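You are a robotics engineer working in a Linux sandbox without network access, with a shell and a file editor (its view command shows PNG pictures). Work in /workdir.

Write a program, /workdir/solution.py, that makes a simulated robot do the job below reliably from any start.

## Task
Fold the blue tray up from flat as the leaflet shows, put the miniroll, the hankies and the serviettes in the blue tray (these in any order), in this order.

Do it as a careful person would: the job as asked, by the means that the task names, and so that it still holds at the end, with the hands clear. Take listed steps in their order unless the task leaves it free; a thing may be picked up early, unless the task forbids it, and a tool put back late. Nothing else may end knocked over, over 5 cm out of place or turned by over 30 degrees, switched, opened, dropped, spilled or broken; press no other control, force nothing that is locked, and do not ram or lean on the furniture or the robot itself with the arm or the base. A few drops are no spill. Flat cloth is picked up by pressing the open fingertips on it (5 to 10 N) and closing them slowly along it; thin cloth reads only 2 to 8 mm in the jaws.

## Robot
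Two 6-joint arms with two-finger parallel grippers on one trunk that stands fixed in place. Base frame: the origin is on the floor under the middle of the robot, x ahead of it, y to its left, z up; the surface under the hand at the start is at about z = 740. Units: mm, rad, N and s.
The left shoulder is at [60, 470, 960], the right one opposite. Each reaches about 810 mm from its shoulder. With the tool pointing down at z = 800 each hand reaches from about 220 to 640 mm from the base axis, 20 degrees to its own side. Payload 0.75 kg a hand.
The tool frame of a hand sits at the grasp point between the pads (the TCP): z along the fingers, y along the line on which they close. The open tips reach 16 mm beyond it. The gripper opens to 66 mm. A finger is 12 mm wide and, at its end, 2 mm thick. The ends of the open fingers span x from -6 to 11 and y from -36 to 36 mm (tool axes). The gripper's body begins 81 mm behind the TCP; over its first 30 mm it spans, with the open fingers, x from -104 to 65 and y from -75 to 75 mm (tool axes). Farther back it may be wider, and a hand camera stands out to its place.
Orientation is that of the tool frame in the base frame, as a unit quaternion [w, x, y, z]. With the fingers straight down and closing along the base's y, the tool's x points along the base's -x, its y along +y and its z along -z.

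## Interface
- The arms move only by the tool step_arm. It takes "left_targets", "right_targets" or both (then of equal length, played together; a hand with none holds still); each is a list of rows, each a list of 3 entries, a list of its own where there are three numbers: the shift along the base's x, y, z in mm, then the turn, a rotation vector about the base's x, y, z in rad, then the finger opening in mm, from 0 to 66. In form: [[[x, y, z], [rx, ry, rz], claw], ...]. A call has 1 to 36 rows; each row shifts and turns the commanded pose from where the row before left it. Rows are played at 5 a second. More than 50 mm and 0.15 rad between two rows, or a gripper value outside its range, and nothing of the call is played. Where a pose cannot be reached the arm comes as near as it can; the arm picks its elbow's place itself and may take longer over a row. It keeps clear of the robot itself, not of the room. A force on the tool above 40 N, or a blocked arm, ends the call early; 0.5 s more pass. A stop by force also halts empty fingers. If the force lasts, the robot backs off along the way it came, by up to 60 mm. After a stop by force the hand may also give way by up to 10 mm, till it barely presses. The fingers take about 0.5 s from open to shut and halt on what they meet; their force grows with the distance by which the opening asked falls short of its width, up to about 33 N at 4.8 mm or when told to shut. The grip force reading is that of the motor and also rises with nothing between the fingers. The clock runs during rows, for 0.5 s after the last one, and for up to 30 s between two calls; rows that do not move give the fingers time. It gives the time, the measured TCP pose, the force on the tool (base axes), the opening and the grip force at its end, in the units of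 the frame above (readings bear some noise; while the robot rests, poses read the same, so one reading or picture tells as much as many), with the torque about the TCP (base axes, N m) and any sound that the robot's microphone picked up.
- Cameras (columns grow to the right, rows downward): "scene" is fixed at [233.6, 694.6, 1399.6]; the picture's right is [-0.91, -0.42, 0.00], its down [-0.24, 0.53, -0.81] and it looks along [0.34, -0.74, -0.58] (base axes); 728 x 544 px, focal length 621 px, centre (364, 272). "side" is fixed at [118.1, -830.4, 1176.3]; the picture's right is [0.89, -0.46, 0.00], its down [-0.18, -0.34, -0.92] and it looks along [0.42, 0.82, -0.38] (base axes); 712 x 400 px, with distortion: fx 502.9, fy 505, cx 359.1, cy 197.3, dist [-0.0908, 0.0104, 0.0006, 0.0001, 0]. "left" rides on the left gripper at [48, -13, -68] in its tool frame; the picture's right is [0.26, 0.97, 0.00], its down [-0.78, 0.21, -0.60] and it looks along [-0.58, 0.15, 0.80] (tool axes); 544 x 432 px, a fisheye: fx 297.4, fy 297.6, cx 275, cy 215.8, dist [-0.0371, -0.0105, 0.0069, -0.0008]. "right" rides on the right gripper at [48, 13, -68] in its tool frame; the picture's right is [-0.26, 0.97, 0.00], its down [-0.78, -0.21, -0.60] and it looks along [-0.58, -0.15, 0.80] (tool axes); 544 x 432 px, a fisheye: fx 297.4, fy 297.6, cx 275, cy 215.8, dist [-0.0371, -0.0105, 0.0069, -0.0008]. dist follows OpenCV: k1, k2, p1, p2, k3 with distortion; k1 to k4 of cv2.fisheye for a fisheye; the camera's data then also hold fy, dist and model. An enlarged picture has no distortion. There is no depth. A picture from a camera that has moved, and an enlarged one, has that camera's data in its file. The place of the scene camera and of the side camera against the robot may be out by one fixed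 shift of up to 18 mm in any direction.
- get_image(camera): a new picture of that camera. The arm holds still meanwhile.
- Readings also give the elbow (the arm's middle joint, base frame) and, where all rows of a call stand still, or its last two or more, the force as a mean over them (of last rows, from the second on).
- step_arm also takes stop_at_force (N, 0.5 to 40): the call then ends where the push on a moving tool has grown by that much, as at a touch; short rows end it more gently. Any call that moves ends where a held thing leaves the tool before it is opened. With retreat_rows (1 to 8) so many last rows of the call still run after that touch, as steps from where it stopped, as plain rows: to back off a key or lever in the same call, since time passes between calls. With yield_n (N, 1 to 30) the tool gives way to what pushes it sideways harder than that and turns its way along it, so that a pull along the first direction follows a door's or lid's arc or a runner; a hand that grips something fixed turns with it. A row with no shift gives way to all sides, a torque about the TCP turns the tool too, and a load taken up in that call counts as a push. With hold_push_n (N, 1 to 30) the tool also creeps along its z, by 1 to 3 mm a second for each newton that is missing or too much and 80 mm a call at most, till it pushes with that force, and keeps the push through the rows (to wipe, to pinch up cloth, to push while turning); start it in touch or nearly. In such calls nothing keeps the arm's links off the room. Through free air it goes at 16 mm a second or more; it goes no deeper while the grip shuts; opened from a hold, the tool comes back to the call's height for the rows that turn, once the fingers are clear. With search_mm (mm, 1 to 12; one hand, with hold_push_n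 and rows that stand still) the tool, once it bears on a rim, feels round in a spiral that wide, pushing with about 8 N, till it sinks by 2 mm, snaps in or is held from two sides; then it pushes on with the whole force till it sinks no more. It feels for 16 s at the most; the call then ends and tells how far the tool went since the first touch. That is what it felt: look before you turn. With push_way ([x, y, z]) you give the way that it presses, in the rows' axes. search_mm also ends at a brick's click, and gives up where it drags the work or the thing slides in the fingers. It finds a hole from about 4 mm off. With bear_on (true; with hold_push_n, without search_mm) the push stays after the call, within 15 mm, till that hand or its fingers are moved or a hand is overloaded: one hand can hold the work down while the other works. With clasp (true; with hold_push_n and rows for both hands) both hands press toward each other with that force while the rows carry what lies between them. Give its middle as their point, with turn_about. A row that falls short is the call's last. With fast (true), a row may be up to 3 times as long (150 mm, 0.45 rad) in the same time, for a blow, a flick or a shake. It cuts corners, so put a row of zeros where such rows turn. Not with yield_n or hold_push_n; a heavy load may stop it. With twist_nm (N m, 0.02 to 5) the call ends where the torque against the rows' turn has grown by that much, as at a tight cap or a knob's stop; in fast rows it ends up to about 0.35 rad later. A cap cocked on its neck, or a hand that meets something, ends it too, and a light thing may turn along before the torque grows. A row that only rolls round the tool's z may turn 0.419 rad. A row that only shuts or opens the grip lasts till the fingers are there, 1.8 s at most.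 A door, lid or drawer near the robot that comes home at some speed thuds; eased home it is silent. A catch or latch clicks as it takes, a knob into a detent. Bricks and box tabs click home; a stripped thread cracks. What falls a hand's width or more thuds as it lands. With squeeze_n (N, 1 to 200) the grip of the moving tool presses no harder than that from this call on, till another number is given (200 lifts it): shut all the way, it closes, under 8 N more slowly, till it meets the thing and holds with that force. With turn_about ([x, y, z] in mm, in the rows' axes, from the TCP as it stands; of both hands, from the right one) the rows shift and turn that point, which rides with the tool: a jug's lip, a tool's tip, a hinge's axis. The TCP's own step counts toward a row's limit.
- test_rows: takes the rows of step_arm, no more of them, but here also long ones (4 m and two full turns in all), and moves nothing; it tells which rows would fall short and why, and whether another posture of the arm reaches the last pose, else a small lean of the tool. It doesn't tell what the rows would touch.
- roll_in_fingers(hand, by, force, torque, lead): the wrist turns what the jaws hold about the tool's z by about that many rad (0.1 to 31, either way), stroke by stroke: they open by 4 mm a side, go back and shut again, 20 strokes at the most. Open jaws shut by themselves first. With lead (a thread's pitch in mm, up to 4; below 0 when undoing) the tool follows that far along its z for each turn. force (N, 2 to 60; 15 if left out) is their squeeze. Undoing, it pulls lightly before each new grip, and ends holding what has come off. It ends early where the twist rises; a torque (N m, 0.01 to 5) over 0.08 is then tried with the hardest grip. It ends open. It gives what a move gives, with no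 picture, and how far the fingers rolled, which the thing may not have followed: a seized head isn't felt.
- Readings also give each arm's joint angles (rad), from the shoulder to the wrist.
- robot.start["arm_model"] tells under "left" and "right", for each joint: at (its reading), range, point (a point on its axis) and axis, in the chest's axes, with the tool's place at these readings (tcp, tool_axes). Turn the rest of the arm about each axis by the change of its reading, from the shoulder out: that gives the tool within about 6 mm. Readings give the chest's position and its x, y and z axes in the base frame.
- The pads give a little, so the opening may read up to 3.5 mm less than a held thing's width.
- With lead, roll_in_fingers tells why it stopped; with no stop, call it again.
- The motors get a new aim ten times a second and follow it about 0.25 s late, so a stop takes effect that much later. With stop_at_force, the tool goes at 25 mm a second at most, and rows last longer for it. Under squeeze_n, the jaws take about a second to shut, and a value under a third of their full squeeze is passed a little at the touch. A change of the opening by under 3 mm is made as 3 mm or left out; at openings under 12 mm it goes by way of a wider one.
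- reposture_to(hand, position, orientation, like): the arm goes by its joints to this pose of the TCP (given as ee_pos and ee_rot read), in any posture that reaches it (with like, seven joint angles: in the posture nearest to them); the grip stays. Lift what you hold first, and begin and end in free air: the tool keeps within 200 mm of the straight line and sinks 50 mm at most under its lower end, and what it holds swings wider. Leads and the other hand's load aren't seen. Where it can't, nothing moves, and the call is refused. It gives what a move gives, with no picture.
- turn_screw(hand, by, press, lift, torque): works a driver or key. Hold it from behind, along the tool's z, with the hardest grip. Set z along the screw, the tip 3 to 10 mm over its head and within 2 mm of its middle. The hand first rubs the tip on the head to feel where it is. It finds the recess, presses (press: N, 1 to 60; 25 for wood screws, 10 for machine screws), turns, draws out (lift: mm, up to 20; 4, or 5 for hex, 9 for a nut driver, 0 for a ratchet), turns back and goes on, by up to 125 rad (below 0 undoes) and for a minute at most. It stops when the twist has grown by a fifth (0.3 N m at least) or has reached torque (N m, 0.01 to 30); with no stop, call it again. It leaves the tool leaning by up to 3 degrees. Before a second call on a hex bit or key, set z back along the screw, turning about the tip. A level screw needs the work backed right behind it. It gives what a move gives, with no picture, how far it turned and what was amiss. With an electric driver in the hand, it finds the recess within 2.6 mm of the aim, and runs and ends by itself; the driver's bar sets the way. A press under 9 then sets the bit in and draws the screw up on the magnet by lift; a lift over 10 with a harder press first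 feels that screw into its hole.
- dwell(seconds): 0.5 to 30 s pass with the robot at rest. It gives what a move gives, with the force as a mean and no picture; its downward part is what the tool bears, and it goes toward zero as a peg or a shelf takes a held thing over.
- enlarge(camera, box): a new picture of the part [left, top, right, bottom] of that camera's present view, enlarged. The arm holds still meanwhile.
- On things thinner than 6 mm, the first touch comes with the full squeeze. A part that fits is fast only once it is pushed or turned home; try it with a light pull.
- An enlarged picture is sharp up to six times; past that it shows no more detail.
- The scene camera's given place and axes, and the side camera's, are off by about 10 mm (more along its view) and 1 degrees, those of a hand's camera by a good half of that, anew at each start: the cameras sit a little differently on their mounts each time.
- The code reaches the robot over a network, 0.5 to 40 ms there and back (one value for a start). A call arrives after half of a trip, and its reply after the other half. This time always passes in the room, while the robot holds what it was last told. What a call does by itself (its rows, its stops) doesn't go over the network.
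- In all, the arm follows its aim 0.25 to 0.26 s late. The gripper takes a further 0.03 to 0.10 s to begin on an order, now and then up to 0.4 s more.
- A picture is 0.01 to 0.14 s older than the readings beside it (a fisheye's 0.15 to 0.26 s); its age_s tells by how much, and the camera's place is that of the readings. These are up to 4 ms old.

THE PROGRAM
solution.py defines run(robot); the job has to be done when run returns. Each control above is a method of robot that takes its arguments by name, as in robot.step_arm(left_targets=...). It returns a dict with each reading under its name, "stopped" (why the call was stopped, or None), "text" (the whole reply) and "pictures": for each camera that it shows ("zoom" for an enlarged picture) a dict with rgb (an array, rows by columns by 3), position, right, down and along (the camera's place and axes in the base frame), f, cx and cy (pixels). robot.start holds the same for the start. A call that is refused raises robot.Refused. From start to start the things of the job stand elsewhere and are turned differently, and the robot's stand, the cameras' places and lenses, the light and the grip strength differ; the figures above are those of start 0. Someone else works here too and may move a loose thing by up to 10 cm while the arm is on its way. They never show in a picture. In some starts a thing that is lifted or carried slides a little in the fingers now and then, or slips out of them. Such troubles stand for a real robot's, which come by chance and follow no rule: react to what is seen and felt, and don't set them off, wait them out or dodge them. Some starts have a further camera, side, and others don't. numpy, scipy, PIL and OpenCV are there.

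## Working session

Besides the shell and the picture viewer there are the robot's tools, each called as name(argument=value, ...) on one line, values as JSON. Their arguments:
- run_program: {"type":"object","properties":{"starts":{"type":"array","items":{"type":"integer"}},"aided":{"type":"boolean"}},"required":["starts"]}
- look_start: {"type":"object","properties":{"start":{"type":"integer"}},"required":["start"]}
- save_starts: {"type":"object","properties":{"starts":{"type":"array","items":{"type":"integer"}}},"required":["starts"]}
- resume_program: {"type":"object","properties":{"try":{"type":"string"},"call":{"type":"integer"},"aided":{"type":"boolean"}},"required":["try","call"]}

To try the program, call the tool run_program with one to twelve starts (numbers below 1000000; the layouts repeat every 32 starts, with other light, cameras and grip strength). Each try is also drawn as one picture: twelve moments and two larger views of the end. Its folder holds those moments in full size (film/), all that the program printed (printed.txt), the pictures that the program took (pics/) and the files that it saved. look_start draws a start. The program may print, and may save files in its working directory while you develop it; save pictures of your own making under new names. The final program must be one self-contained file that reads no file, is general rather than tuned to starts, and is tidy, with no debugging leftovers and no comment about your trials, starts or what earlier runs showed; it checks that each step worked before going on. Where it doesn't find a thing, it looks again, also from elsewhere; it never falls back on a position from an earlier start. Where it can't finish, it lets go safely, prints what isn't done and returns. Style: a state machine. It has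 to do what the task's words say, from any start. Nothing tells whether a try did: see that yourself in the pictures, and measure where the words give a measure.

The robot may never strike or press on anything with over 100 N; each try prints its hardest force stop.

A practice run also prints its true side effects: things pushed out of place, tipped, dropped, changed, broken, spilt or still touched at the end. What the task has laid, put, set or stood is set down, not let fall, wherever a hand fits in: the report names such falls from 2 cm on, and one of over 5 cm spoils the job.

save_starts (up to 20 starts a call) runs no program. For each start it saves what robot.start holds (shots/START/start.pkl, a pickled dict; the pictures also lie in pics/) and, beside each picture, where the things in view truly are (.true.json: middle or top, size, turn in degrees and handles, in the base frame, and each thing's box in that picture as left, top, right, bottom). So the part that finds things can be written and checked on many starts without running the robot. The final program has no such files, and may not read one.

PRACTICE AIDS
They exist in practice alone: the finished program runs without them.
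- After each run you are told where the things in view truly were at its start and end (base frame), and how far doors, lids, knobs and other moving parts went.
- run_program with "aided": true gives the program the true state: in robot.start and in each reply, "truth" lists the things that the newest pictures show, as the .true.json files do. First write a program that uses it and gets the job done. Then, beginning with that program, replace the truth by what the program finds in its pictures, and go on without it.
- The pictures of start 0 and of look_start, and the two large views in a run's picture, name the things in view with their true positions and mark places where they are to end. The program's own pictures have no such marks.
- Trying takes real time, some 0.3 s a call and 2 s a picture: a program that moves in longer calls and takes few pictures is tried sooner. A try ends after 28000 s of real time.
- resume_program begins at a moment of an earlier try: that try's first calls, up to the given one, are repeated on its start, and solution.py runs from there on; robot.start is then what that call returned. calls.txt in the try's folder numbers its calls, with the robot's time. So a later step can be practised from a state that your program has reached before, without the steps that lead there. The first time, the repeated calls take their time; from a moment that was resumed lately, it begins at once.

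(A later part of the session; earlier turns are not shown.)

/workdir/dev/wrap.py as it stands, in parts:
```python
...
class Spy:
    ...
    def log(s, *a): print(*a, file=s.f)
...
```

run_program(starts=[34,38], aided=true)

```text
start 34: the program ran to its end; ended at 309 s after 238 calls; force stops 15, the hardest at 51 N; side effects: none; picture: runs/054_start34/film.png
truly, at the start (base frame, mm): blue tray middle [342.0, -108.0, 741.0], turned 66.0 degrees; miniroll middle [553.0, 250.0, 789.0], turned 90.0 degrees; blue tray inside top [338.0, -106.0, 743.0], turned 66.0 degrees; hankies middle [501.0, -447.0, 753.0], turned -148.0 degrees; serviettes middle [542.0, -313.0, 758.0], turned -8.0 degrees; blue tray left front ear middle [375.0, -271.0, 741.0], turned to 0.0 degrees (shut 90.0, open 0.0); blue tray right outer wall middle [400.0, 20.0, 741.0], turned to 0.0 degrees (shut 90.0, open 0.0); blue tray right back ear middle [309.0, 55.0, 741.0], turned to 0.0 degrees (shut 90.0, open 0.0); blue tray right wall top middle [414.0, 51.0, 741.0], turned to 0.0 degrees (shut 90.0, open 0.0); blue tray right inner wall middle [428.0, 83.0, 741.0], turned to 0.0 degrees (shut 90.0, open 0.0); blue tray left wall top middle [270.0, -267.0, 741.0], turned to 0.0 degrees (shut 90.0, open 0.0); blue tray left outer wall middle [284.0, -236.0, 741.0], turned to 0.0 degrees (shut 90.0, open 0.0); blue tray left inner wall middle [256.0, -299.0, 741.0], turned to 0.0 degrees (shut 90.0, open 0.0); blue tray back wall middle [252.0, -68.0, 741.0], turned to 0.0 degrees (shut 90.0, open 0.0); blue tray right front ear middle [486.0, -25.0, 741.0], turned to 0.0 degrees (shut 90.0, open 0.0); blue tray front wall middle [431.0, -148.0, 741.0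], turned to 0.0 degrees (shut 90.0, open 0.0)
truly, at the end (base frame, mm): blue tray middle [343.0, -107.0, 742.0], turned 63.0 degrees; miniroll middle [553.0, 250.0, 789.0], turned 90.0 degrees; blue tray inside top [339.0, -105.0, 743.0], turned 63.0 degrees; hankies middle [501.0, -447.0, 753.0], turned -148.0 degrees; serviettes middle [542.0, -313.0, 758.0], turned -8.0 degrees; blue tray right outer wall middle [408.0, 17.0, 742.0], turned to -0.0 degrees (shut 90.0, open 0.0); blue tray left outer wall middle [278.0, -231.0, 742.0], turned to 0.0 degrees (shut 90.0, open 0.0); blue tray right wall top middle [424.0, 48.0, 742.0], turned to 0.7 degrees (shut 90.0, open 0.0); blue tray left wall top middle [262.0, -262.0, 742.0], turned to 1.0 degrees (shut 90.0, open 0.0); blue tray right inner wall middle [440.0, 78.0, 742.0], turned to -0.0 degrees (shut 90.0, open 0.0); blue tray left inner wall middle [247.0, -293.0, 742.0], turned to 0.2 degrees (shut 90.0, open 0.0); blue tray right front ear middle [490.0, -32.0, 750.0], turned to 0.0 degrees (shut 90.0, open 0.0); blue tray left front ear middle [366.0, -271.0, 750.0], turned to 0.0 degrees (shut 90.0, open 0.0); blue tray right back ear middle [319.0, 57.0, 742.0], turned to 0.1 degrees (shut 90.0, open 0.0); blue tray left back ear middle [195.0, -182.0, 742.0], turned to 0.2 degrees (shut 90.0, open 0.0); blue tray front wall middle [429.0, -152.0, 750.0], turned to 15.4 degrees (shut 90.0, open 0.0)
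truly, parts that move: blue tray left front ear turns from 90 (shut) to 0 (open) degrees: 0 at the start, 0 to 0 on the way, 0 at the end; blue tray right outer wall turns from 90 (shut) to 0 (open) degrees: 0 at the start, -0.1 to 0 on the way, -0 at the end; blue tray right back ear turns from 90 (shut) to 0 (open) degrees: 0 at the start, 0 to 0.1 on the way, 0.1 at the end; blue tray right wall top turns from 90 (shut) to 0 (open) degrees: 0 at the start, 0 to 0.7 on the way, 0.7 at the end; blue tray right inner wall turns from 90 (shut) to 0 (open) degrees: 0 at the start, 0 to 0 on the way, -0 at the end; blue tray left wall top turns from 90 (shut) to 0 (open) degrees: 0 at the start, 0 to 1.3 on the way, 1 at the end; blue tray left outer wall turns from 90 (shut) to 0 (open) degrees: 0 at the start, -0.1 to 0.3 on the way, 0 at the end; blue tray left inner wall turns from 90 (shut) to 0 (open) degrees: 0 at the start, 0 to 0.2 on the way, 0.2 at the end
Stopped: too many attempts at recovering from a jolt or a slip. Not done: folding the tray, packing the hankies, packing the serviettes, packing the miniroll.
t 309.4 calls 238 pics 110 {'sliding the tray': 13, 'recovering from a jolt or a slip': 15}

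start 38: the program ran to its end; ended at 792 s after 557 calls; force stops 9, the hardest at 43 N; side effects: none; picture: runs/054_start38/film.png
truly, at the start (base frame, mm): blue tray middle [485.0, -38.0, 741.0], turned -90.0 degrees; miniroll middle [596.0, 360.0, 789.0], turned -131.0 degrees; blue tray inside top [489.0, -38.0, 743.0], turned -90.0 degrees; hankies middle [660.0, -331.0, 753.0], turned -42.0 degrees; serviettes middle [491.0, -374.0, 758.0], turned -143.0 degrees; blue tray left front ear middle [389.0, 96.0, 741.0], turned to 0.0 degrees (shut 90.0, open 0.0); blue tray front wall middle [387.0, -38.0, 741.0], turned to 0.0 degrees (shut 90.0, open 0.0); blue tray right front ear middle [388.0, -173.0, 741.0], turned to 0.0 degrees (shut 90.0, open 0.0); blue tray left outer wall middle [485.0, 102.0, 741.0], turned to 0.0 degrees (shut 90.0, open 0.0); blue tray left wall top middle [486.0, 136.0, 741.0], turned to 0.0 degrees (shut 90.0, open 0.0); blue tray left inner wall middle [486.0, 171.0, 741.0], turned to 0.0 degrees (shut 90.0, open 0.0); blue tray right outer wall middle [485.0, -178.0, 741.0], turned to 0.0 degrees (shut 90.0, open 0.0); blue tray right wall top middle [485.0, -213.0, 741.0], turned to 0.0 degrees (shut 90.0, open 0.0); blue tray right inner wall middle [485.0, -248.0, 741.0], turned to 0.0 degrees (shut 90.0, open 0.0); blue tray left back ear middle [582.0, 96.0, 741.0], turned to 0.0 degrees (shut 90.0, open 0.0)
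truly, at the end (base frame, mm): blue tray middle [405.0, -21.0, 741.0], turned -97.0 degrees; miniroll middle [410.0, 44.0, 792.0], turned -171.0 degrees; blue tray inside top [409.0, -21.0, 743.0], turned -97.0 degrees; hankies middle [407.0, -15.0, 756.0], turned -6.0 degrees; serviettes middle [398.0, -85.0, 761.0], turned -177.0 degrees; blue tray right wall top middle [392.0, -125.0, 805.0], turned to 83.0 degrees (shut 90.0, open 0.0); blue tray left wall top middle [418.0, 84.0, 805.0], turned to 82.5 degrees (shut 90.0, open 0.0); blue tray left front ear middle [381.0, 88.0, 772.0], turned to 89.6 degrees (shut 90.0, open 0.0); blue tray right front ear middle [355.0, -121.0, 772.0], turned to 89.6 degrees (shut 90.0, open 0.0); blue tray right outer wall middle [391.0, -129.0, 773.0], turned to 89.6 degrees (shut 90.0, open 0.0); blue tray left outer wall middle [418.0, 87.0, 773.0], turned to 89.6 degrees (shut 90.0, open 0.0); blue tray right inner wall middle [392.0, -121.0, 774.0], turned to 96.3 degrees (shut 90.0, open 0.0); blue tray left inner wall middle [417.0, 80.0, 774.0], turned to 96.7 degrees (shut 90.0, open 0.0); blue tray right back ear middle [428.0, -130.0, 772.0], turned to 89.6 degrees (shut 90.0, open 0.0); blue tray left back ear middle [454.0, 79.0, 772.0], turned to 89.6 degrees (shut 90.0, open 0.0); blue tray front wall middle [338.0, -13.0, 773.0], turned to 89.4 degrees (shut 90.0, open 0.0)
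truly, parts that move: blue tray left front ear turns from 90 (shut) to 0 (open) degrees: 0 at the start, -50.1 to 156.6 on the way, 89.6 at the end; blue tray front wall turns from 90 (shut) to 0 (open) degrees: 0 at the start, 0 to 152.5 on the way, 89.4 at the end; blue tray right front ear turns from 90 (shut) to 0 (open) degrees: 0 at the start, -50.1 to 158.7 on the way, 89.6 at the end; blue tray left outer wall turns from 90 (shut) to 0 (open) degrees: 0 at the start, -0.1 to 90.4 on the way, 89.6 at the end; blue tray left wall top turns from 90 (shut) to 0 (open) degrees: 0 at the start, -0.7 to 98.3 on the way, 82.5 at the end; blue tray left inner wall turns from 90 (shut) to 0 (open) degrees: 0 at the start, 0 to 109.9 on the way, 96.7 at the end; blue tray right outer wall turns from 90 (shut) to 0 (open) degrees: 0 at the start, -0.2 to 90.5 on the way, 89.6 at the end; blue tray right wall top turns from 90 (shut) to 0 (open) degrees: 0 at the start, -0.7 to 99.2 on the way, 83 at the end
The tray is folded; the miniroll, the hankies and the serviettes are in it.
t 791.6 calls 557 pics 206 {'sliding the tray': 11, 'recovering from a jolt or a slip': 9, "creasing ('wall', -1)": 3, "raising ('wall', 1)": 2, 'finding the serviettes': 5}
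```

```bash
cd /workdir; cat dev/l.sh; cat > dev/g.sh <<'E'
#!/bin/bash
# g.sh FROM TO RUN[_startN]: compact log between call numbers
f=$(ls -d /workdir/runs/${3:-}* | tail -1); awk -v a=${1:-0} -v b=${2:-9999} '{n=($1 ~ /^[0-9]+$/)?$1+0:n} n>=a && n<=b' $f/log.txt | sed -E 's/ +/ /g; s/\[ /[/g; s/ \(the readings are.*//; s/the force on the tool passed its limit at//' | cut -c1-${W:-190}
E
dev/g.sh 0 90 054_start34
```

```text
#!/bin/bash
# l.sh [run-prefix] : path of log
cd /workdir; if [ -n "$1" ]; then ls -d runs/$1* | tail -1; else ls -dt runs/* | head -1; fi
0 t0 w0 STATE survey 
 1 t3 travel l[279.6 332.3 275.1] lag[-0.4 2.3 -4.9] r0.7 F[5 -3 1] q0.2 w65.9 r[281.0 -331.4 277.3] lag[1.0 -1.4 -2.7] r0.5 F[5 3 1] q0.1 w65.9
 5 t6 survey l[-91.1 145.4 197.6] lag[1.6 0.7 -2.4] r0.2 F[-8 7 -2] q0.1 w65.9 r[45.9 -164.8 199.6] lag[-1.2 0.5 -0.4] r0.3 F[-3 -5 -1] q0.1 w65.9
 8 t8 survey l[-95.3 204.3 139.7] lag[0.0 -0.2 -0.3] r0.2 F[2 -1 1] q0.1 w65.9 r[88.5 -206.0 139.8] lag[-1.8 0.8 -0.2] r0.3 F[0 1 4] q0.2 w65.9
 11 t11 survey l[-50.5 117.5 150.1] lag[1.8 -0.6 0.1] r0.2 F[8 -5 -2] q0.2 w65.9 r[53.8 -117.5 148.9] lag[-0.1 -0.1 -1.1] r0.2 F[4 6 -1] q0.3 w65.9
 14 t14 survey l[-131.4 166.1 150.5] lag[0.0 -1.4 0.5] r0.1 F[-7 4 0] q0.3 w65.9 r[38.4 -208.1 151.1] lag[-0.2 1.3 1.1] r0.3 F[-3 -6 0] q0.2 w65.9
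 17 t16 survey l[-107.5 104.2 169.1] lag[0.1 -1.0 -0.9] r0.3 F[10 -5 0] q0.2 w65.9 r[6.4 -150.3 169.6] lag[-1.2 -0.0 -0.4] r0.2 F[5 6 -2] q0.3 w65.9
 20 t18 survey l[-89.4 85.5 149.5] lag[1.1 0.2 -0.5] r0.2 F[10 -4 -2] q0.2 w65.9 r[2.4 -124.0 150.2] lag[-1.7 0.3 0.2] r0.3 F[2 1 2] q0.2 w65.9
 23 t21 survey l[-57.8 128.7 134.8] lag[0.4 -1.5 -0.2] r0.1 F[9 -6 -2] q0.2 w65.9 r[57.4 -129.5 135.7] lag[-1.7 0.3 0.7] r0.2 F[3 6 0] q0.2 w65.9
 SEE tray [344.0 -110.3 -23.7] err [2.0 -2.3 0.3] | h[6 -2] | s[5 -2] | m[0 1]
 cal left [-1.3 0.2 -0.8 3.1 1.6 0.2] [-0.6 -2.8 -0.8]
 cal right [1.1 -0.1 0.2 -3.0 -1.5 0.9] [3.9 -1.7 -2.4]
 edge 208.0
25 t21 w42 STATE decide 
25 t21 w42 STATE approach ('crease', ('wall', 1), 'right') 
 26 t30 travel l[1.0 87.5 134.1] lag[1.0 -0.5 -0.9] r0.3 F[-11 5 0] q0.2 w23.9 r[100.1 -88.0 135.5] lag[-1.5 1.0 0.5] r0.3 F[-5 -6 0] q0.2 w65.9
 SEE tray [344.0 -110.3 -23.7] err [2.0 -2.3 0.3] agree [(79, 0), (37, 0), (56, 0)] | h[6 -2] | s[5 -2] | m[0 1]
 30 t31 press l[0.9 88.0 30.7] lag[0.9 0.0 -0.5] r0.3 F[1 1 2] q0.1 w23.9
 31 t34 press l[0.5 87.8 4.2] lag[0.5 -0.2 4.0] r0.3 F[-2 1 23] q0.4 w23.8 p8
 32 t35 descend r[134.2 -84.5 24.1] lag[-0.3 0.5 -0.9] r0.4 F[1 1 3] q0.2 w65.9
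 33 t36 descend r[133.4 -86.0 6.9] lag[-1.1 -1.0 -1.1] r0.4 F[-1 0 3] q0.2 w65.9
33 t36 w60 STATE crease 
 34 t37 crease r[132.9 -85.4 5.2] lag[-0.1 -0.4 0.2] r0.3 F[0 -1 3] q-0.1 w65.9
 35 t39 crease r[100.7 -84.7 2.4] lag[0.6 0.3 1.8] r0.4 F[-5 -6 29] q1.0 w65.4 p12
 36 t40 crease r[100.5 -84.7 1.9] lag[0.4 0.3 1.3] r0.4 F[2 3 16] q0.4 w65.5 p12
 37 t40 crease r[100.5 -84.8 1.5] lag[0.4 0.2 0.9] r0.4 F[3 4 15] q0.4 w65.7 p12
 38 t41 crease r[100.5 -84.9 1.6] lag[0.4 0.1 1.0] r0.3 F[5 6 14] q-0.6 w65.9 p12
 39 t46 crease r[99.0 -85.2 1.6] lag[-1.1 -0.2 1.0] r0.1 F[1 4 12] q-0.4 w62.7 p12
 40 t47 crease r[66.0 -85.3 2.9] lag[-1.1 -0.3 0.9] r0.1 F[5 5 16] q-0.7 w62.7 p12
 41 t49 crease r[66.8 -84.7 2.8] lag[-0.4 0.3 0.9] r0.9 F[6 6 16] q-0.5 w59.9 p12 fw=21
 42 t51 crease r[66.9 -83.5 3.1] lag[-0.2 1.5 1.2] r1.4 F[6 2 31] q-0.7 w59.5 p12 fw=40
 43 t53 crease r[69.0 -84.5 4.5] lag[1.9 0.5 2.6] r0.5 F[2 3 3] q-0.2 w65.4 fw=15
 44 t56 crease r[68.1 -84.9 63.3] lag[1.0 0.1 1.4] r0.2 F[4 7 -3] q-0.1 w65.7 fw=15
44 t56 w93 STATE check 
 45 t58 rise r[100.1 -89.3 135.4] lag[-0.1 -0.3 0.4] r0.2 F[1 0 -5] q0.2 w65.7
 SEE tray [344.4 -111.4 -24.1] err [2.4 -2.4 0.9] fw=15/0 bw=0/16 agree [(73, 0), (7, 0), (48, 0)] | h[6 -2] | s[5 -2] | m[0 1]
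48 t58 w98 STATE decide 
48 t58 w99 STATE approach ('drag', None, None) 
 49 t61 rise l[-2.0 88.2 136.9] lag[-1.2 -0.4 1.9] r0.3 F[1 -1 -4] q0.2 w23.9
 50 t67 travel r[0.9 -140.2 135.6] lag[0.9 -0.2 0.6] r0.5 F[3 6 -1] q0.2 w0.0 l[1.5 139.3 139.2] lag[1.5 -0.7 4.2] r0.4 F[2 -1 -4] q0.2 w0.0
 SEE tray [344.8 -112.0 -24.1] err [1.8 -2.0 0.9] fw=15/-0 bw=0/17 agree [(83, 0), (35, 0), (21, 0)] | h[6 -2] | s[5 -2] | m[0 1]
 54 t69 press r[-0.3 -140.2 31.1] lag[-0.3 -0.2 1.1] r0.3 F[0 0 3] q0.1 w0.0 l[0.3 140.4 27.0] lag[0.3 0.4 -3.0] r0.3 F[1 -1 3] q0.2 w0.0
 55 t71 press r[-0.8 -140.9 2.9] lag[-0.8 -0.9 3.8] r0.3 F[-2 -7 28] q0.2 w0.0 p6 l[0.8 141.0 3.4] lag[0.8 1.0 4.4] r0.2 F[-3 2 20] q0.3 w0.0 p6
55 t71 w114 STATE drag [390.0 -20.0 10.0] 
 !! stopped in row 4 (right hand):  47 N
 56 t72 drag r[0.3 -138.5 3.5] lag[0.0 0.0 0.0] r0.0 F[-1 0 1] q0.3 w0.2 l[0.1 141.7 4.2] lag[0.0 0.0 0.0] r0.0 F[-4 2 4] q0.1 w0.0
56 t72 w116 STATE recover 
 57 t74 open_hands l[0.4 141.4 4.5] lag[0.2 -0.4 0.3] r0.3 F[-4 1 0] q0.1 w14.1 r[0.2 -138.7 3.5] lag[-0.1 -0.2 -0.0] r0.2 F[-1 1 0] q0.1 w14.1
 58 t75 rise l[0.0 141.3 130.9] lag[-0.3 -0.2 -4.1] r0.2 F[2 0 -5] q0.2 w14.1 r[-3.5 -141.4 132.6] lag[-3.7 -2.8 -2.4] r0.7 F[0 -1 -4] q0.2 w14.2
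 59 t79 travel l[-59.5 215.3 166.7] lag[0.5 0.3 -3.3] r0.5 F[10 -3 -1] q0.2 w65.9 r[-61.2 -217.1 166.9] lag[-1.2 -2.1 -3.1] r0.6 F[2 5 0] q0.1 w65.9
 SEE tray [346.0 -111.8 -23.8] err [2.0 -2.8 0.3] fw=15/-1 bw=0/17 agree [(91, 0), (67, 0), (62, 0)] | h[6 -2] | s[5 -2] | m[0 1]
62 t79 w129 STATE decide 
62 t79 w131 STATE approach ('drag', None, None) 
 63 t84 travel r[-0.5 -141.1 135.8] lag[-0.5 -1.1 0.8] r0.5 F[-2 -4 -1] q0.2 w0.0 l[-1.1 139.7 132.9] lag[-1.1 -0.3 -2.1] r0.4 F[-13 6 0] q0.2 w0.0
 SEE tray [345.9 -111.9 -23.8] err [1.9 -2.9 0.2] fw=15/-0 bw=0/17 agree [(85, 0), (34, 0), (22, 0)] | h[6 -2] | s[5 -2] | m[0 1]
 67 t86 press r[0.6 -139.9 30.7] lag[0.6 0.1 0.7] r0.3 F[1 1 2] q0.2 w0.0 l[1.2 139.1 29.7] lag[1.2 -0.9 -0.4] r0.3 F[2 -1 2] q0.2 w0.0
 68 t88 press r[0.5 -140.3 2.9] lag[0.5 -0.3 3.9] r0.4 F[-3 -9 31] q0.1 w0.0 p6 l[0.3 140.6 3.7] lag[0.3 0.6 4.7] r0.2 F[-2 1 23] q0.4 w0.0 p6
68 t88 w142 STATE drag [390.0 -20.0 10.0] 
 !! stopped in row 3 (right hand):  47 N
 69 t89 drag r[0.4 -139.6 3.5] lag[0.0 0.0 0.0] r0.0 F[-1 -2 2] q0.2 w0.4 l[0.2 140.6 4.1] lag[0.0 0.0 0.0] r0.0 F[2 -1 4] q0.1 w0.0
69 t89 w144 STATE recover 
 70 t90 open_hands l[0.4 139.8 4.5] lag[0.2 -0.9 0.4] r0.3 F[2 -2 0] q0.2 w14.1 r[1.0 -139.9 3.5] lag[0.7 -0.3 -0.0] r0.1 F[-1 -4 1] q0.2 w14.2
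 71 t92 rise l[-0.9 140.2 130.8] lag[-1.2 0.2 -4.2] r0.4 F[2 0 -5] q0.2 w14.1 r[1.4 -141.7 132.9] lag[0.6 -1.8 -2.1] r0.6 F[0 -1 -6] q0.2 w14.2
 72 t96 travel l[-60.2 214.2 165.2] lag[-0.2 -0.8 -4.8] r0.5 F[10 -3 -1] q0.2 w65.7 r[-60.1 -215.7 167.6] lag[-0.1 -0.7 -2.4] r0.6 F[2 4 0] q0.2 w65.7
 SEE tray [344.8 -112.0 -24.1] err [2.8 -2.0 0.9] fw=15/-1 bw=0/17 agree [(88, 0), (70, 0), (62, 0)] | h[6 -2] | s[5 -2] | m[0 1]
75 t96 w158 STATE decide 
75 t96 w160 STATE approach ('drag', None, None) 
 76 t101 travel r[0.6 -141.1 135.6] lag[0.6 -1.1 0.6] r0.6 F[-3 -5 -1] q0.2 w0.0 l[-1.5 139.6 133.2] lag[-1.5 -0.4 -1.8] r0.2 F[-11 6 0] q0.1 w0.0
 SEE tray [344.7 -112.0 -24.1] err [2.7 -2.0 0.9] fw=15/-0 bw=0/17 agree [(84, 0), (34, 0), (21, 0)] | h[6 -2] | s[5 -2] | m[0 1]
 80 t103 press r[1.7 -139.9 30.0] lag[1.7 0.1 -0.0] r0.6 F[1 2 4] q0.2 w0.0 l[-1.4 139.6 30.2] lag[-1.4 -0.4 0.2] r0.5 F[1 -1 2] q0.2 w0.0
 81 t105 press r[0.6 -141.2 2.9] lag[0.6 -1.2 3.8] r0.2 F[-1 -11 37] q0.3 w0.0 p6 l[-0.8 141.3 3.5] lag[-0.8 1.3 4.4] r0.4 F[-17 8 26] q0.2 w0.0 p6
81 t105 w174 STATE drag [390.0 -20.0 10.0] 
 !! stopped in row 2 (right hand):  44 N
 82 t106 drag r[0.8 -140.0 3.4] lag[0.0 0.0 0.0] r0.0 F[-1 0 1] q0.1 w0.0 l[-0.7 141.1 4.0] lag[0.0 0.0 0.0] r0.0 F[2 -1 4] q0.0 w0.0
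82 t106 w176 STATE recover 
 83 t107 open_hands l[-0.8 140.8 4.4] lag[-0.1 -0.3 0.4] r0.1 F[2 -1 0] q0.2 w14.1 r[1.0 -140.2 3.4] lag[0.2 -0.1 0.0] r0.1 F[0 -1 0] q0.2 w13.9
 84 t109 rise l[-3.1 141.6 132.9] lag[-2.3 0.7 -2.1] r0.5 F[3 -1 -6] q0.2 w14.1 r[0.1 -142.8 131.1] lag[-0.8 -2.6 -3.9] r0.7 F[0 0 -5] q0.2 w14.1
 85 t112 travel l[-61.2 214.9 165.1] lag[-1.2 -0.1 -4.9] r0.4 F[10 -4 -1] q0.2 w65.9 r[-61.4 -216.3 167.3] lag[-1.4 -1.3 -2.7] r0.3 F[2 4 -1] q0.2 w65.9
 SEE tray [344.8 -112.5 -24.2] err [2.8 -2.5 0.8] fw=15/-1 bw=0/17 agree [(88, 0), (67, 0), (61, 0)] | h[6 -2] | s[5 -2] | m[0 1]
88 t112 w190 STATE decide 
88 t112 w192 STATE approach ('drag', None, None) 
 89 t118 travel r[1.8 -140.6 134.8] lag[1.8 -0.6 -0.2] r0.4 F[-2 -5 -1] q0.2 w0.0 l[-0.6 140.8 134.1] lag[-0.6 0.8 -0.9] r0.5 F[-12 5 -2] q0.2 w0.0
 SEE tray [344.6 -112.5 -24.2] err [2.6 -2.5 0.8] fw=15/-0 bw=0/17 agree [(83, 0), (34, 0), (20, 0)] | h[6 -2] | s[5 -2] | m[0 1]
```

```bash
cd /workdir; W=170 dev/g.sh 0 330 054_start38 | grep -E "STATE (approach|fetch|search|drag|recover|set_)|!!|SEE|cal|press " | cut -c1-170 | head -120
```

```text
 SEE tray [489.3 -37.8 0.3] err [4.3 0.2 0.3] | h[8 0] | s[6 1] | m[1 3]
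 cal left [0.0 0.1 -0.5 -0.2 0.2 5.0] [5.4 -6.4 -8.8]
 cal right [0.6 0.1 -0.1 -1.1 -1.7 -0.9] [5.8 5.4 1.6]
25 t21 w41 STATE approach ('crease', ('inner', -1), 'right') 
 SEE tray [489.3 -38.0 0.3] err [4.3 -0.0 0.3] agree [(62, 0), (27, 0), (38, 0)] | h[8 0] | s[6 1] | m[1 3]
 30 t31 press l[-0.6 88.1 31.4] lag[-0.6 0.1 0.1] r0.4 F[2 -2 3] q0.2 w23.8
 31 t33 press l[1.6 87.8 5.3] lag[1.6 -0.2 5.1] r0.2 F[-10 8 26] q0.3 w23.8 p8
 SEE tray [492.1 -41.2 -0.0] err [4.1 -0.2 -0.0] riw=15/14 agree [(54, 0), (10, 0), (34, 0)] | h[8 0] | s[6 1] | m[1 3]
49 t57 w99 STATE approach ('drag', None, None) 
 SEE tray [492.6 -41.7 0.0] err [4.6 0.3 0.0] riw=15/13 agree [(52, 0), (22, 2), (25, 0)] | h[8 0] | s[6 1] | m[1 3]
 55 t66 press r[-1.7 -139.5 31.7] lag[-1.7 0.5 1.7] r0.3 F[1 2 3] q0.2 w0.0 l[-0.3 140.6 28.3] lag[-0.3 0.6 -1.8] r0.6 F[1 -1 2] q0.2 w0.0
 56 t68 press r[0.3 -140.4 2.5] lag[0.3 -0.4 3.5] r0.1 F[-9 -5 22] q0.2 w0.0 p6 l[1.7 140.0 4.3] lag[1.7 0.0 5.3] r0.3 F[-2 2 22] q0.3 w0.0 p6
56 t68 w112 STATE drag [430.0 40.0 15.0] 
 SEE tray [440.7 32.0 15.3] err [3.7 0.0 0.3] riw=15/13 agree [(43, 0), (17, 11), (23, 0)] | h[8 0] | s[6 1] | m[1 3]
61 t75 w129 STATE approach ('crease', ('wall', 1), 'left') 
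 SEE tray [440.6 31.9 15.3] err [3.6 -0.1 0.3] riw=15/13 agree [(41, 0), (45, 0), (29, 0)] | h[8 0] | s[6 1] | m[1 3]
 66 t82 press r[0.1 -88.5 30.5] lag[0.1 -0.5 -0.8] r0.4 F[1 1 3] q0.1 w24.1
 67 t85 press r[0.2 -87.9 3.8] lag[0.2 0.1 3.5] r0.3 F[-9 -5 27] q0.4 w24.1 p8
 SEE tray [441.6 33.8 15.7] err [3.6 0.8 0.7] bw=15/16 riw=15/14 agree [(70, 0), (36, 0), (2, 0)] | h[8 0] | s[6 1] | m[1 3]
84 t108 w194 STATE approach ('crease', ('inner', 1), 'left') 
 SEE tray [442.2 33.7 15.8] err [4.2 -0.3 0.8] bw=15/16 liw=16/14 riw=15/14 agree [(70, 0), (18, 0), (3, 0)] | h[8 0] | s[6 1] | m[1 3]
102 t135 w259 STATE approach ('drag', None, None) 
 SEE tray [442.2 32.6 15.8] err [4.2 -1.4 0.8] bw=15/16 liw=16/15 riw=15/13 agree [(37, 0), (17, 2), (24, 1)] | h[8 0] | s[6 1] | m[1 3]
 108 t143 press r[0.3 -140.8 28.3] lag[0.3 -0.8 -1.7] r0.2 F[1 1 2] q0.2 w0.0 l[-0.2 140.3 30.7] lag[-0.2 0.3 0.7] r0.3 F[1 -2 1] q0.2 w0.0
 109 t145 press r[0.4 -141.0 3.0] lag[0.4 -1.0 3.9] r0.2 F[-4 -2 21] q0.1 w0.0 p6 l[0.6 140.4 4.1] lag[0.6 0.4 5.0] r0.3 F[-5 7 30] q0.3 w0.0 p6
109 t145 w276 STATE drag [450.0 80.0 -20.0] 
 !! stopped in row 5 (left hand):  40 N
110 t147 w279 STATE recover 
 SEE tray [442.4 32.7 14.8] err [4.4 -0.3 0.8] bw=15/16 liw=16/15 riw=15/14 agree [(46, 0), (71, 0), (61, 0)] | h[8 0] | s[6 1] | m[1 3]
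116 t154 w294 STATE approach ('drag', None, None) 
 SEE tray [442.3 32.5 14.9] err [4.3 -0.5 0.9] bw=15/16 liw=16/15 riw=15/14 agree [(35, 0), (17, 2), (23, 0)] | h[8 0] | s[6 1] | m[1 3]
 121 t161 press r[0.1 -140.5 28.8] lag[0.1 -0.5 -1.2] r0.3 F[1 2 2] q0.2 w0.0 l[-0.6 140.0 31.7] lag[-0.6 0.0 1.6] r0.4 F[0 -1 2] q0.2 w0.0
 122 t163 press r[0.4 -140.8 3.0] lag[0.4 -0.8 3.9] r0.2 F[-11 -5 23] q0.1 w0.0 p6 l[0.1 140.0 4.0] lag[0.1 -0.0 4.9] r0.3 F[-5 8 30] q0.1 w0.0 p6
122 t163 w309 STATE drag [450.0 80.0 -20.0] 
 !! stopped in row 4 (left hand):  43 N
123 t164 w313 STATE recover 
 SEE tray [443.6 32.9 14.8] err [4.6 -1.1 0.8] bw=15/16 liw=16/15 riw=15/14 agree [(49, 0), (70, 0), (61, 1)] | h[8 0] | s[6 1] | m[1 3]
129 t172 w330 STATE approach ('drag', None, None) 
 SEE tray [443.4 32.6 14.9] err [4.4 -1.4 0.9] bw=15/16 liw=16/15 riw=15/14 agree [(36, 0), (17, 2), (23, 0)] | h[8 0] | s[6 1] | m[1 3]
 134 t179 press r[0.6 -138.2 29.8] lag[0.6 1.8 -0.3] r0.3 F[3 1 3] q0.1 w0.0 l[-0.5 140.1 30.6] lag[-0.5 0.1 0.5] r0.3 F[0 -1 2] q0.2 w0.0
 135 t181 press r[0.3 -138.5 3.1] lag[0.3 1.5 4.1] r0.3 F[-3 0 21] q0.2 w0.0 p6 l[-2.2 139.7 4.1] lag[-2.2 -0.3 5.1] r0.4 F[-6 8 29] q0.2 w0.0 p6
135 t181 w343 STATE drag [450.0 80.0 -20.0] 
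 !! stopped in row 4 (left hand):  43 N
136 t182 w346 STATE recover 
 SEE tray [444.7 32.6 14.2] err [3.7 -0.4 0.2] bw=15/16 liw=16/15 riw=15/14 agree [(47, 0), (71, 0), (60, 0)] | h[8 0] | s[6 1] | m[1 3]
142 t190 w364 STATE approach ('drag', None, None) 
 SEE tray [444.5 32.6 14.2] err [3.5 -0.4 0.2] bw=15/16 liw=16/15 row=-0/2 riw=15/14 agree [(36, 0), (17, 2), (24, 0)] | h[8 0] | s[6 1] | m[1 3]
 147 t197 press r[-0.5 -139.8 29.0] lag[-0.5 0.2 -1.1] r0.2 F[1 1 2] q0.2 w0.0 l[-1.4 140.5 30.0] lag[-1.4 0.5 -0.1] r0.3 F[1 0 4] q0.2 w0.0
 148 t199 press r[0.3 -139.4 3.2] lag[0.3 0.6 4.2] r0.3 F[-11 -4 22] q0.2 w0.0 p6 l[-0.8 139.9 4.0] lag[-0.8 -0.1 4.9] r0.3 F[-5 7 31] q0.3 w0.0 p6
148 t199 w381 STATE drag [450.0 80.0 -20.0] 
 !! stopped in row 4 (left hand):  40 N
149 t201 w384 STATE recover 
 SEE tray [444.4 32.2 13.7] err [4.4 -0.8 0.7] bw=15/16 liw=16/15 riw=15/14 agree [(57, 0), (70, 0), (62, 1)] | h[8 0] | s[6 1] | m[1 3]
155 t208 w402 STATE approach ('drag', None, None) 
 SEE tray [444.6 32.0 13.7] err [4.6 -1.0 0.7] bw=15/16 liw=16/15 riw=15/13 agree [(37, 0), (17, 2), (23, 0)] | h[8 0] | s[6 1] | m[1 3]
 160 t215 press r[0.3 -139.0 29.4] lag[0.3 1.0 -0.6] r0.3 F[2 1 2] q0.2 w0.0 l[-1.2 140.1 30.9] lag[-1.2 0.1 0.9] r0.3 F[2 -2 2] q0.2 w0.0
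 161 t217 press r[0.5 -138.6 2.9] lag[0.5 1.4 3.9] r0.4 F[-3 -1 21] q0.2 w0.0 p6 l[-0.5 139.6 4.0] lag[-0.5 -0.4 4.9] r0.4 F[-2 5 29] q0.4 w0.0 p6
161 t217 w418 STATE drag [450.0 80.0 -20.0] 
 SEE tray [458.7 71.8 -17.5] err [4.7 -0.2 0.5] fw=0/2 bw=15/15 liw=16/15 row=-0/2 riw=15/14 agree [(69, 0), (25, 3), (21, 0)] | h[8 0] | s[6 1] | m[1 3]
166 t224 w435 STATE approach ('crease', ('wall', -1), 'left') 
 SEE tray [458.6 72.0 -17.6] err [4.6 0.0 0.4] fw=0/2 bw=15/14 liw=16/15 row=-0/2 riw=15/13 agree [(64, 0), (33, 3), (22, 0)] | h[8 0] | s[6 1] | m[1 3]
 171 t227 press r[-1.3 -88.5 30.6] lag[-1.3 -0.5 -0.6] r0.4 F[-1 1 3] q0.2 w24.1
 172 t230 press r[0.8 -88.1 4.3] lag[0.8 -0.1 4.1] r0.3 F[-5 -10 24] q0.3 w24.1 p8
 !! stopped in row 5 (left hand):  40 N
181 t246 w485 STATE recover 
 SEE tray [463.0 72.9 -18.3] err [4.0 -0.1 0.7] fw=18/18 bw=15/14 liw=16/15 riw=15/14 agree [(77, 1), (63, 0), (75, 0)] | h[8 0] | s[6 1] | m[1 3]
187 t255 w502 STATE approach ('crease', ('wall', -1), 'left') 
 SEE tray [463.0 73.0 -18.5] err [4.0 -0.0 0.5] fw=18/18 bw=15/13 liw=16/15 riw=15/14 agree [(63, 0), (34, 4), (21, 0)] | h[8 0] | s[6 1] | m[1 3]
 192 t261 press r[-0.9 -87.6 31.6] lag[-0.9 0.4 0.4] r0.2 F[1 1 3] q0.1 w24.1
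 193 t264 press r[-1.2 -86.7 4.1] lag[-1.2 1.3 3.8] r0.4 F[-4 -9 24] q0.2 w24.1 p8
 !! stopped in row 5 (left hand):  40 N
202 t280 w544 STATE recover 
 SEE tray [465.9 74.7 -18.7] err [3.9 -0.3 0.3] fw=18/19 bw=15/13 liw=16/15 riw=15/14 agree [(76, 0), (61, 0), (75, 0)] | h[8 0] | s[6 1] | m[1 3]
208 t287 w555 STATE approach ('drag', None, None) 
 SEE tray [466.1 74.6 -18.9] err [4.1 -0.4 0.1] fw=18/19 bw=15/13 liw=16/15 riw=15/14 agree [(61, 0), (25, 2), (19, 0)] | h[8 0] | s[6 1] | m[1 3]
 213 t294 press r[-1.6 -140.8 30.5] lag[-1.6 -0.8 0.4] r0.4 F[0 1 2] q0.1 w0.0 l[-1.7 139.4 30.0] lag[-1.7 -0.6 -0.0] r0.4 F[1 0 3] q0.2 w0.0
 214 t296 press r[0.3 -139.1 3.4] lag[0.3 0.9 4.3] r0.3 F[-2 -4 24] q0.2 w0.0 p6 l[-1.7 140.7 4.0] lag[-1.7 0.7 5.0] r0.5 F[-13 3 26] q0.4 w0.0 p6
214 t296 w569 STATE drag [450.0 80.0 -20.0] 
 SEE tray [453.0 79.0 -20.1] err [4.0 -0.0 -0.1] fw=18/19 bw=15/12 lbe=-0/2 liw=16/15 riw=15/14 agree [(61, 0), (23, 2), (19, 0)] | h[8 0] | s[6 1] | m[1 3]
219 t300 w579 STATE approach ('crease', ('wall', -1), 'left') 
 SEE tray [452.8 79.3 -20.1] err [3.8 0.3 -0.1] fw=18/19 bw=15/12 lbe=-0/2 liw=16/15 riw=15/14 agree [(61, 1), (33, 4), (18, 0)] | h[8 0] | s[6 1] | m[1 3]
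 224 t303 press r[-0.6 -88.4 32.0] lag[-0.6 -0.4 0.7] r0.4 F[1 0 2] q0.2 w24.1
 225 t306 press r[-0.6 -86.7 4.4] lag[-0.6 1.3 4.1] r0.3 F[-3 -8 24] q0.1 w24.1 p8
 SEE tray [454.7 83.0 -19.8] err [3.7 -0.0 0.2] fw=28/26 bw=15/12 lbe=-0/2 liw=16/15 riw=15/14 agree [(78, 0), (32, 3), (0, 0)] | h[8 0] | s[6 1] | m[1 3]
240 t328 w633 STATE approach ('wall', ('wall', -1), 'left') 
 SEE tray [455.4 83.8 -19.9] err [4.4 0.8 0.1] fw=28/26 bw=15/12 lbe=-0/2 liw=16/15 riw=15/14 agree [(53, 0), (38, 0), (19, 0)] | h[8 0] | s[6 1] | m[1 3]
 246 t334 press r[27.8 -60.0 30.8] lag[-0.2 -0.0 0.6] r0.2 F[0 1 2] q0.2 w24.1
 247 t336 press r[28.2 -58.6 3.8] lag[0.2 1.4 4.5] r0.2 F[-1 -5 26] q0.1 w24.1 p8
 SEE tray [458.9 86.2 -20.4] err [3.9 0.2 0.6] fw=90/91 bw=15/12 lfe=-26/-27 lbe=-0/2 liw=16/15 rfe=-26/-26 row=0/2 riw=15/14 agree [(69, 2), (44, 2), (1, 0)] | h[8 0] | 
259 t360 w702 STATE approach ('drag', None, None) 
 SEE tray [458.6 85.5 -20.5] err [3.6 -0.5 0.5] fw=90/91 bw=15/12 lfe=-26/-27 lbe=-0/2 liw=16/15 rfe=-26/-25 row=0/2 riw=15/14 agree [(64, 0), (41, 0), (27, 0)] | h[8 0] 
 265 t366 press r[-1.5 -139.4 31.6] lag[-1.5 0.6 1.5] r0.3 F[1 2 2] q0.2 w0.0 l[0.3 139.7 30.7] lag[0.3 -0.3 0.7] r0.3 F[0 -1 2] q0.2 w0.0
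 266 t368 press r[-0.5 -139.9 3.4] lag[-0.5 0.1 4.4] r0.2 F[-3 -8 23] q0.2 w0.0 p6 l[-0.4 139.8 4.0] lag[-0.4 -0.2 5.0] r0.2 F[-10 1 26] q0.2 w0.0 p6
266 t368 w722 STATE drag [400.0 0.0 -5.0] 
 SEE tray [402.8 4.1 -6.4] err [3.8 0.1 0.6] fw=89/89 bw=15/12 lfe=-26/-26 lbe=-0/2 liw=16/15 rfe=-26/-25 row=-0/2 riw=15/14 agree [(79, 0), (22, 3), (27, 0)] | h[8 0] | 
271 t375 w750 STATE approach ('wall', ('wall', 1), 'right') 
 SEE tray [403.3 4.3 -6.6] err [4.3 0.3 0.4] fw=89/89 bw=15/12 lfe=-26/-26 lbe=-0/2 liw=16/15 rfe=-26/-25 row=-0/2 riw=15/14 agree [(53, 1), (30, 3), (30, 0)] | h[8 0] | 
 276 t379 press l[-29.3 59.7 30.9] lag[-1.3 -0.3 0.6] r0.1 F[1 -1 2] q0.2 w24.1
 277 t381 press l[-27.9 59.5 4.6] lag[0.1 -0.5 5.4] r0.2 F[-11 8 27] q0.2 w23.8 p8
 SEE tray [400.3 1.2 -8.6] err [4.3 0.2 0.4] fw=89/89 bw=84/84 lfe=-26/-26 lbe=-1/-4 liw=16/15 rfe=-26/-25 rbe=-1/-2 row=0/2 riw=15/14 agree [(48, 0), (2, 2), (26, 0)] | 
289 t405 w857 STATE approach ('wall', ('wall', 1), 'right') 
 SEE tray [394.4 2.3 -7.6] err [-0.6 2.3 1.4] fw=89/92 bw=90/89 lfe=-26/-26 lbe=-22/-28 liw=16/15 rfe=-26/-25 rbe=-22/-24 riw=15/14 agree [(51, 1), (5, 6), (28, 3)] | h[8
302 t427 w941 STATE approach ('ear', ('ear', -1, -1), 'right') 
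 SEE tray [395.0 2.5 -7.5] err [-1.0 2.5 1.5] fw=89/93 bw=90/89 lfe=-26/-26 lbe=-22/-28 liw=16/15 rfe=-26/-25 rbe=-22/-23 riw=15/13 agree [(64, 10), (25, 1), (41, 5)] | h
 308 t433 press l[-0.1 42.0 32.1] lag[-0.1 0.0 1.1] r0.2 F[2 -1 3] q0.2 w56.0
 309 t435 press l[1.7 41.9 5.1] lag[1.7 -0.1 5.0] r0.5 F[-7 7 28] q0.6 w56.3 p8
 SEE tray [394.1 0.1 -7.2] err [-1.9 1.1 1.8] fw=88/92 bw=90/89 lfe=-26/-26 lbe=-22/-29 liw=16/15 rfe=92/91 rbe=-22/-23 row=0/2 riw=15/14 agree [(56, 4), (1, 14), (62, 0)
320 t455 w1043 STATE approach ('ear', ('ear', 1, -1), 'right') 
 SEE tray [395.5 -0.9 -8.1] err [-0.5 1.1 1.9] fw=88/91 bw=88/88 lfe=-26/-26 lbe=-22/-29 liw=16/15 rfe=92/91 rbe=91/91 row=0/2 riw=15/14 agree [(54, 1), (0, 13), (40, 0)]
```

```bash
cd /workdir; W=150 dev/g.sh 173 181 054_start38; W=150 dev/g.sh 233 236 054_start38;  W=190 dev/g.sh 279 300 054_start38 | grep -v STATE; W=260 dev/g.sh 330 600 054_start38 | grep -E "STATE (approach|fetch|search|drag|recover|set_|pull)|!!|SEE" | sed -E 's/ (fw|bw|lfe|lbe|rfe|rbe|low|lwt|liw|row|rwt|riw)=[-0-9/]+//g'
```

```text
 173 t231 descend l[-134.4 84.1 25.0] lag[0.1 -0.9 0.0] r0.3 F[1 -1 3] q0.2 w66.1
 174 t232 descend l[-135.0 85.4 7.7] lag[-0.5 0.4 -0.3] r0.3 F[1 -1 3] q0.2 w66.1
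174 t232 w452 STATE crease 
 175 t233 crease l[-131.5 84.2 5.3] lag[1.5 -0.8 0.3] r0.4 F[-4 2 3] q0.2 w66.1 bw=15 liw=16 riw=15
 176 t235 crease l[-97.9 85.0 1.0] lag[2.2 0.0 0.5] r0.4 F[-1 1 25] q-0.5 w65.5 p12 bw=15 liw=16 riw=15
 177 t236 crease l[-98.1 85.1 1.2] lag[2.0 0.1 0.6] r0.4 F[-4 2 22] q-1.0 w66.1 p12 bw=15 liw=16 riw=15
 178 t241 crease l[-97.6 85.1 1.3] lag[2.5 0.1 0.7] r0.2 F[-6 2 25] q-1.1 w64.1 p12 bw=15 liw=16 riw=15
 179 t242 crease l[-64.7 85.4 4.0] lag[2.5 0.4 1.0] r0.5 F[-6 2 24] q-1.1 w64.1 p12 bw=15 liw=16 riw=15
 180 t244 crease l[-64.4 85.7 4.1] lag[2.8 0.7 1.1] r1.3 F[-15 5 28] q-1.1 w63.3 p12 fw=24 bw=15 liw=16 riw=15
 !! stopped in row 5 (left hand):  40 N
 181 t246 crease l[-64.7 85.7 4.4] lag[0.0 0.0 0.0] r0.0 F[1 0 8] q-0.3 w58.5 fw=42 bw=15 liw=16 riw=15
181 t246 w485 STATE recover 
 233 t321 crease l[-61.3 84.2 3.6] lag[4.4 -0.8 0.6] r1.6 F[-11 3 25] q-0.9 w58.5 p12 fw=41 bw=15 liw=16 riw=15
 234 t323 crease l[-62.3 84.1 2.3] lag[3.4 -0.9 -0.7] r1.9 F[-19 2 31] q-0.4 w56.0 p12 fw=61 bw=15 liw=16 riw=15
 235 t324 crease l[-66.3 83.9 4.6] lag[-0.6 -1.1 1.6] r0.3 F[4 -1 9] q-0.2 w63.6 fw=28 bw=15 liw=16 riw=15
 236 t326 crease l[-65.1 85.2 63.2] lag[0.5 0.2 0.2] r0.2 F[9 -4 -3] q0.2 w66.1 fw=28 bw=15 liw=16 riw=15
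236 t326 w627 STATE check 
 279 t383 descend r[136.4 -68.6 9.1] lag[-0.8 -0.6 -0.9] r0.4 F[1 1 2] q0.2 w65.5
 280 t384 raise_wall r[137.4 -68.4 0.8] lag[0.3 -0.4 -1.2] r0.2 F[6 4 9] q0.3 w64.1 fw=89 bw=15 lfe=-26 liw=16 rfe=-26 riw=15
 281 t389 raise_wall r[97.9 -69.3 36.5] lag[-1.4 -1.3 -4.0] r1.2 F[14 11 -6] q0.2 w66.1 p2 fw=89 bw=54 lfe=-26 liw=16 rfe=-26 riw=15
 282 t392 raise_wall r[29.2 -68.5 36.5] lag[-3.4 -0.5 -1.8] r0.7 F[10 7 -1] q0.2 w66.1 p5 fw=89 bw=135 lfe=-26 liw=16 rfe=-26 riw=15
 283 t393 raise_wall r[25.4 -69.2 33.6] lag[0.8 -1.2 1.3] r0.5 F[9 6 5] q0.5 w66.1 p8 fw=89 bw=140 lfe=-26 lbe=-10 liw=16 rfe=-26 rbe=-10 riw=15
 285 t403 raise_wall r[84.8 -68.9 54.9] lag[0.7 -0.9 -0.7] r0.1 F[-7 -8 2] q0.1 w65.5 fw=89 bw=84 lfe=-26 liw=16 rfe=-26 riw=15
 286 t405 rise r[53.2 -68.4 134.7] lag[2.1 -0.4 -0.3] r0.4 F[2 2 -4] q0.2 w65.5
 SEE tray [400.3 1.2 -8.6] err [4.3 0.2 0.4] fw=89/89 bw=84/84 lfe=-26/-26 lbe=-1/-4 liw=16/15 rfe=-26/-25 rbe=-1/-2 row=0/2 riw=15/14 agree [(48, 0), (2, 2), (26, 0)] | h[8 0] | s[6 1] | m[
 290 t406 travel r[54.3 -68.1 135.3] lag[1.7 -0.1 0.3] r0.4 F[9 10 -2] q0.2 w65.5
 291 t408 descend r[85.4 -67.8 72.6] lag[-0.2 0.2 -0.0] r0.3 F[1 1 3] q0.2 w65.5
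 292 t408 descend r[84.6 -69.0 52.8] lag[-0.9 -1.0 -2.8] r0.8 F[-3 -3 2] q0.2 w65.5
 293 t410 raise_wall r[86.2 -66.5 49.4] lag[0.6 1.5 1.8] r0.5 F[1 2 3] q0.2 w65.5 fw=89 bw=84 lfe=-26 liw=16 rfe=-26 riw=15
 294 t411 raise_wall r[74.8 -66.5 52.7] lag[-0.2 1.5 2.0] r0.6 F[7 9 -4] q0.1 w65.5 fw=89 bw=84 lfe=-26 liw=16 rfe=-26 riw=15
 295 t413 raise_wall r[28.8 -67.3 38.6] lag[-3.8 0.7 0.3] r0.9 F[10 7 0] q0.1 w66.1 p5 fw=89 bw=136 lfe=-26 lbe=-3 liw=16 rfe=-26 rbe=-3 riw=15
 296 t414 raise_wall r[23.8 -67.4 33.1] lag[0.9 0.6 3.1] r0.4 F[9 8 14] q0.5 w66.1 p9 fw=89 bw=144 lfe=-26 lbe=-19 liw=16 rfe=-26 rbe=-19 riw=15
 298 t425 raise_wall r[83.6 -67.9 56.2] lag[-0.5 0.1 0.6] r0.1 F[-6 -7 1] q0.2 w65.5 fw=89 bw=90 lfe=-26 lbe=-22 liw=16 rfe=-26 rbe=-22 riw=15
 299 t427 rise r[51.2 -68.6 135.3] lag[0.1 -0.6 0.3] r0.5 F[0 0 -5] q0.2 w65.5
 SEE tray [394.4 2.3 -7.6] err [-0.6 2.3 1.4] fw=89/92 bw=90/89 lfe=-26/-26 lbe=-22/-28 liw=16/15 rfe=-26/-25 rbe=-22/-24 riw=15/14 agree [(51, 1), (5, 6), (28, 3)] | h[8 0] | s[6 1] | m[1 3
332 t479 w1124 STATE approach ('ear', ('ear', -1, 1), 'left') 
 SEE tray [396.4 -1.7 -8.3] err [0.4 1.3 1.7] agree [(58, 4), (30, 6), (35, 0)] | h[8 0] | s[6 1] | m[1 3]
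 SEE tray [397.1 -1.5 -8.2] err [0.1 -0.5 1.8] agree [(60, 6), (61, 0), (88, 0)] | h[8 0] | s[6 1] | m[1 3]
355 t515 w1241 STATE approach ('ear', ('ear', 1, 1), 'left') 
 SEE tray [397.8 -1.0 -8.4] err [0.8 -0.0 1.6] agree [(55, 1), (88, 2), (30, 0)] | h[8 0] | s[6 1] | m[1 3]
 SEE tray [397.1 0.7 -7.3] err [1.1 -0.3 0.7] agree [(69, 2), (40, 0), (0, 0)] | h[8 0] | s[6 1] | m[1 3]
372 t543 w1337 STATE approach ('end', ('inner', 1), 'left') 
 !! heard: click, click
 SEE tray [397.4 2.7 -7.2] err [0.4 1.7 1.8] agree [(54, 0), (10, 11), (0, 0)] | h[8 0] | s[6 1] | m[1 3]
398 t588 w1487 STATE approach ('end', ('inner', -1), 'right') 
 SEE tray [398.0 2.9 -7.3] err [1.0 1.9 1.7] agree [(43, 0), (23, 0), (42, 0)] | h[8 0] | s[6 1] | m[1 3]
 !! heard: click, click
 SEE tray [398.1 -0.2 -5.8] err [-0.9 -0.2 3.2] agree [(29, 0), (1, 1), (26, 0)] | h[8 0] | s[6 1] | m[1 3]
430 t641 w1649 STATE approach ('drag', None, None) 
 SEE tray [399.2 -0.3 -6.7] err [0.2 0.7 2.3] agree [(38, 0), (22, 0), (29, 0)] | h[8 0] | s[6 1] | m[1 3]
437 t651 w1673 STATE drag [430.0 -40.0 0.0] 
 !! stopped in row 5 (left hand):  40 N
438 t652 w1678 STATE recover 
 SEE tray [399.7 -0.9 -7.1] err [-0.3 1.1 0.9] agree [(51, 1), (91, 0), (76, 6)] | h[8 0] | s[6 1] | m[1 3]
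444 t660 w1701 STATE approach ('drag', None, None) 
 SEE tray [399.6 -1.3 -6.6] err [-0.4 0.7 1.4] agree [(45, 0), (23, 0), (29, 0)] | h[8 0] | s[6 1] | m[1 3]
450 t668 w1722 STATE drag [430.0 -40.0 0.0] 
 !! stopped in row 5 (left hand):  40 N
451 t670 w1727 STATE recover 
 SEE tray [402.9 -4.8 -7.0] err [-0.1 1.2 1.0] agree [(53, 0), (95, 0), (73, 4)] | h[8 0] | s[6 1] | m[1 3]
457 t678 w1750 STATE approach ('drag', None, None) 
 SEE tray [402.2 -5.2 -6.5] err [-0.8 0.8 1.5] agree [(43, 0), (22, 0), (28, 0)] | h[8 0] | s[6 1] | m[1 3]
463 t686 w1770 STATE drag [430.0 -40.0 0.0] 
 !! stopped in row 6 (left hand):  40 N
464 t688 w1775 STATE recover 
 SEE tray [409.0 -11.2 -7.0] err [1.0 0.8 2.0] agree [(52, 0), (100, 0), (73, 5)] | h[8 0] | s[6 1] | m[1 3]
470 t696 w1795 STATE fetch serviettes
 SEE tray [409.0 -11.2 -7.0] err [1.0 0.8 2.0] agree [(52, 0), (100, 0), (73, 5)] | h[8 0] | s[3 2] | m[1 3]
477 t705 w1814 STATE set_in_tray 
 SEE tray [407.8 -10.7 -7.4] err [-0.2 1.3 1.6] agree [(41, 0), (89, 0), (7, 0)] | h[8 0] | s[43 -158] | m[1 3]
 SEE tray [406.7 -14.5 -6.2] err [0.7 0.5 1.8] agree [(65, 0), (89, 0), (36, 41)] | h[8 0] | s[3 4] | m[1 3]
491 t721 w1861 STATE fetch hankies
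 SEE tray [406.7 -14.5 -6.2] err [0.7 0.5 1.8] agree [(65, 0), (89, 0), (36, 41)] | h[7 0] | s[4 -1] | m[1 3]
498 t731 w1880 STATE set_in_tray 
 SEE tray [408.7 -15.3 -6.0] err [2.7 -0.3 2.0] agree [(20, 1), (87, 0), (0, 0)] | h[142 -160] | s[4 -1] | m[1 3]
 SEE tray [406.2 -20.4 -5.6] err [1.2 0.6 1.4] agree [(71, 0), (100, 0), (47, 0)] | h[2 3] | s[4 20] | m[1 3]
512 t747 w1930 STATE fetch miniroll
 SEE tray [406.2 -20.4 -5.6] err [1.2 0.6 1.4] agree [(71, 0), (100, 0), (47, 0)] | h[1 1] | s[3 4] | m[1 1]
519 t756 w1950 STATE set_in_tray 
 SEE tray [405.8 -20.2 -5.7] err [0.8 0.8 1.3] agree [(58, 0), (28, 0), (76, 6)] | h[1 1] | s[3 4] | m[100 195]
 SEE tray [405.6 -20.5 -5.6] err [0.6 0.5 1.4] agree [(61, 0), (38, 25), (81, 6)] | h[1 1] | s[3 4] | m[2 2]
533 t773 w1998 STATE search 
537 t778 w2008 STATE search 
541 t780 w2015 STATE search 
545 t783 w2024 STATE search 
549 t786 w2031 STATE search 
 SEE tray [405.0 -20.0 -5.8] err [-0.0 1.0 1.2] agree [(58, 2), (95, 0), (79, 6)] | h[-1 0] | s[19 40] | m[1 3]
```

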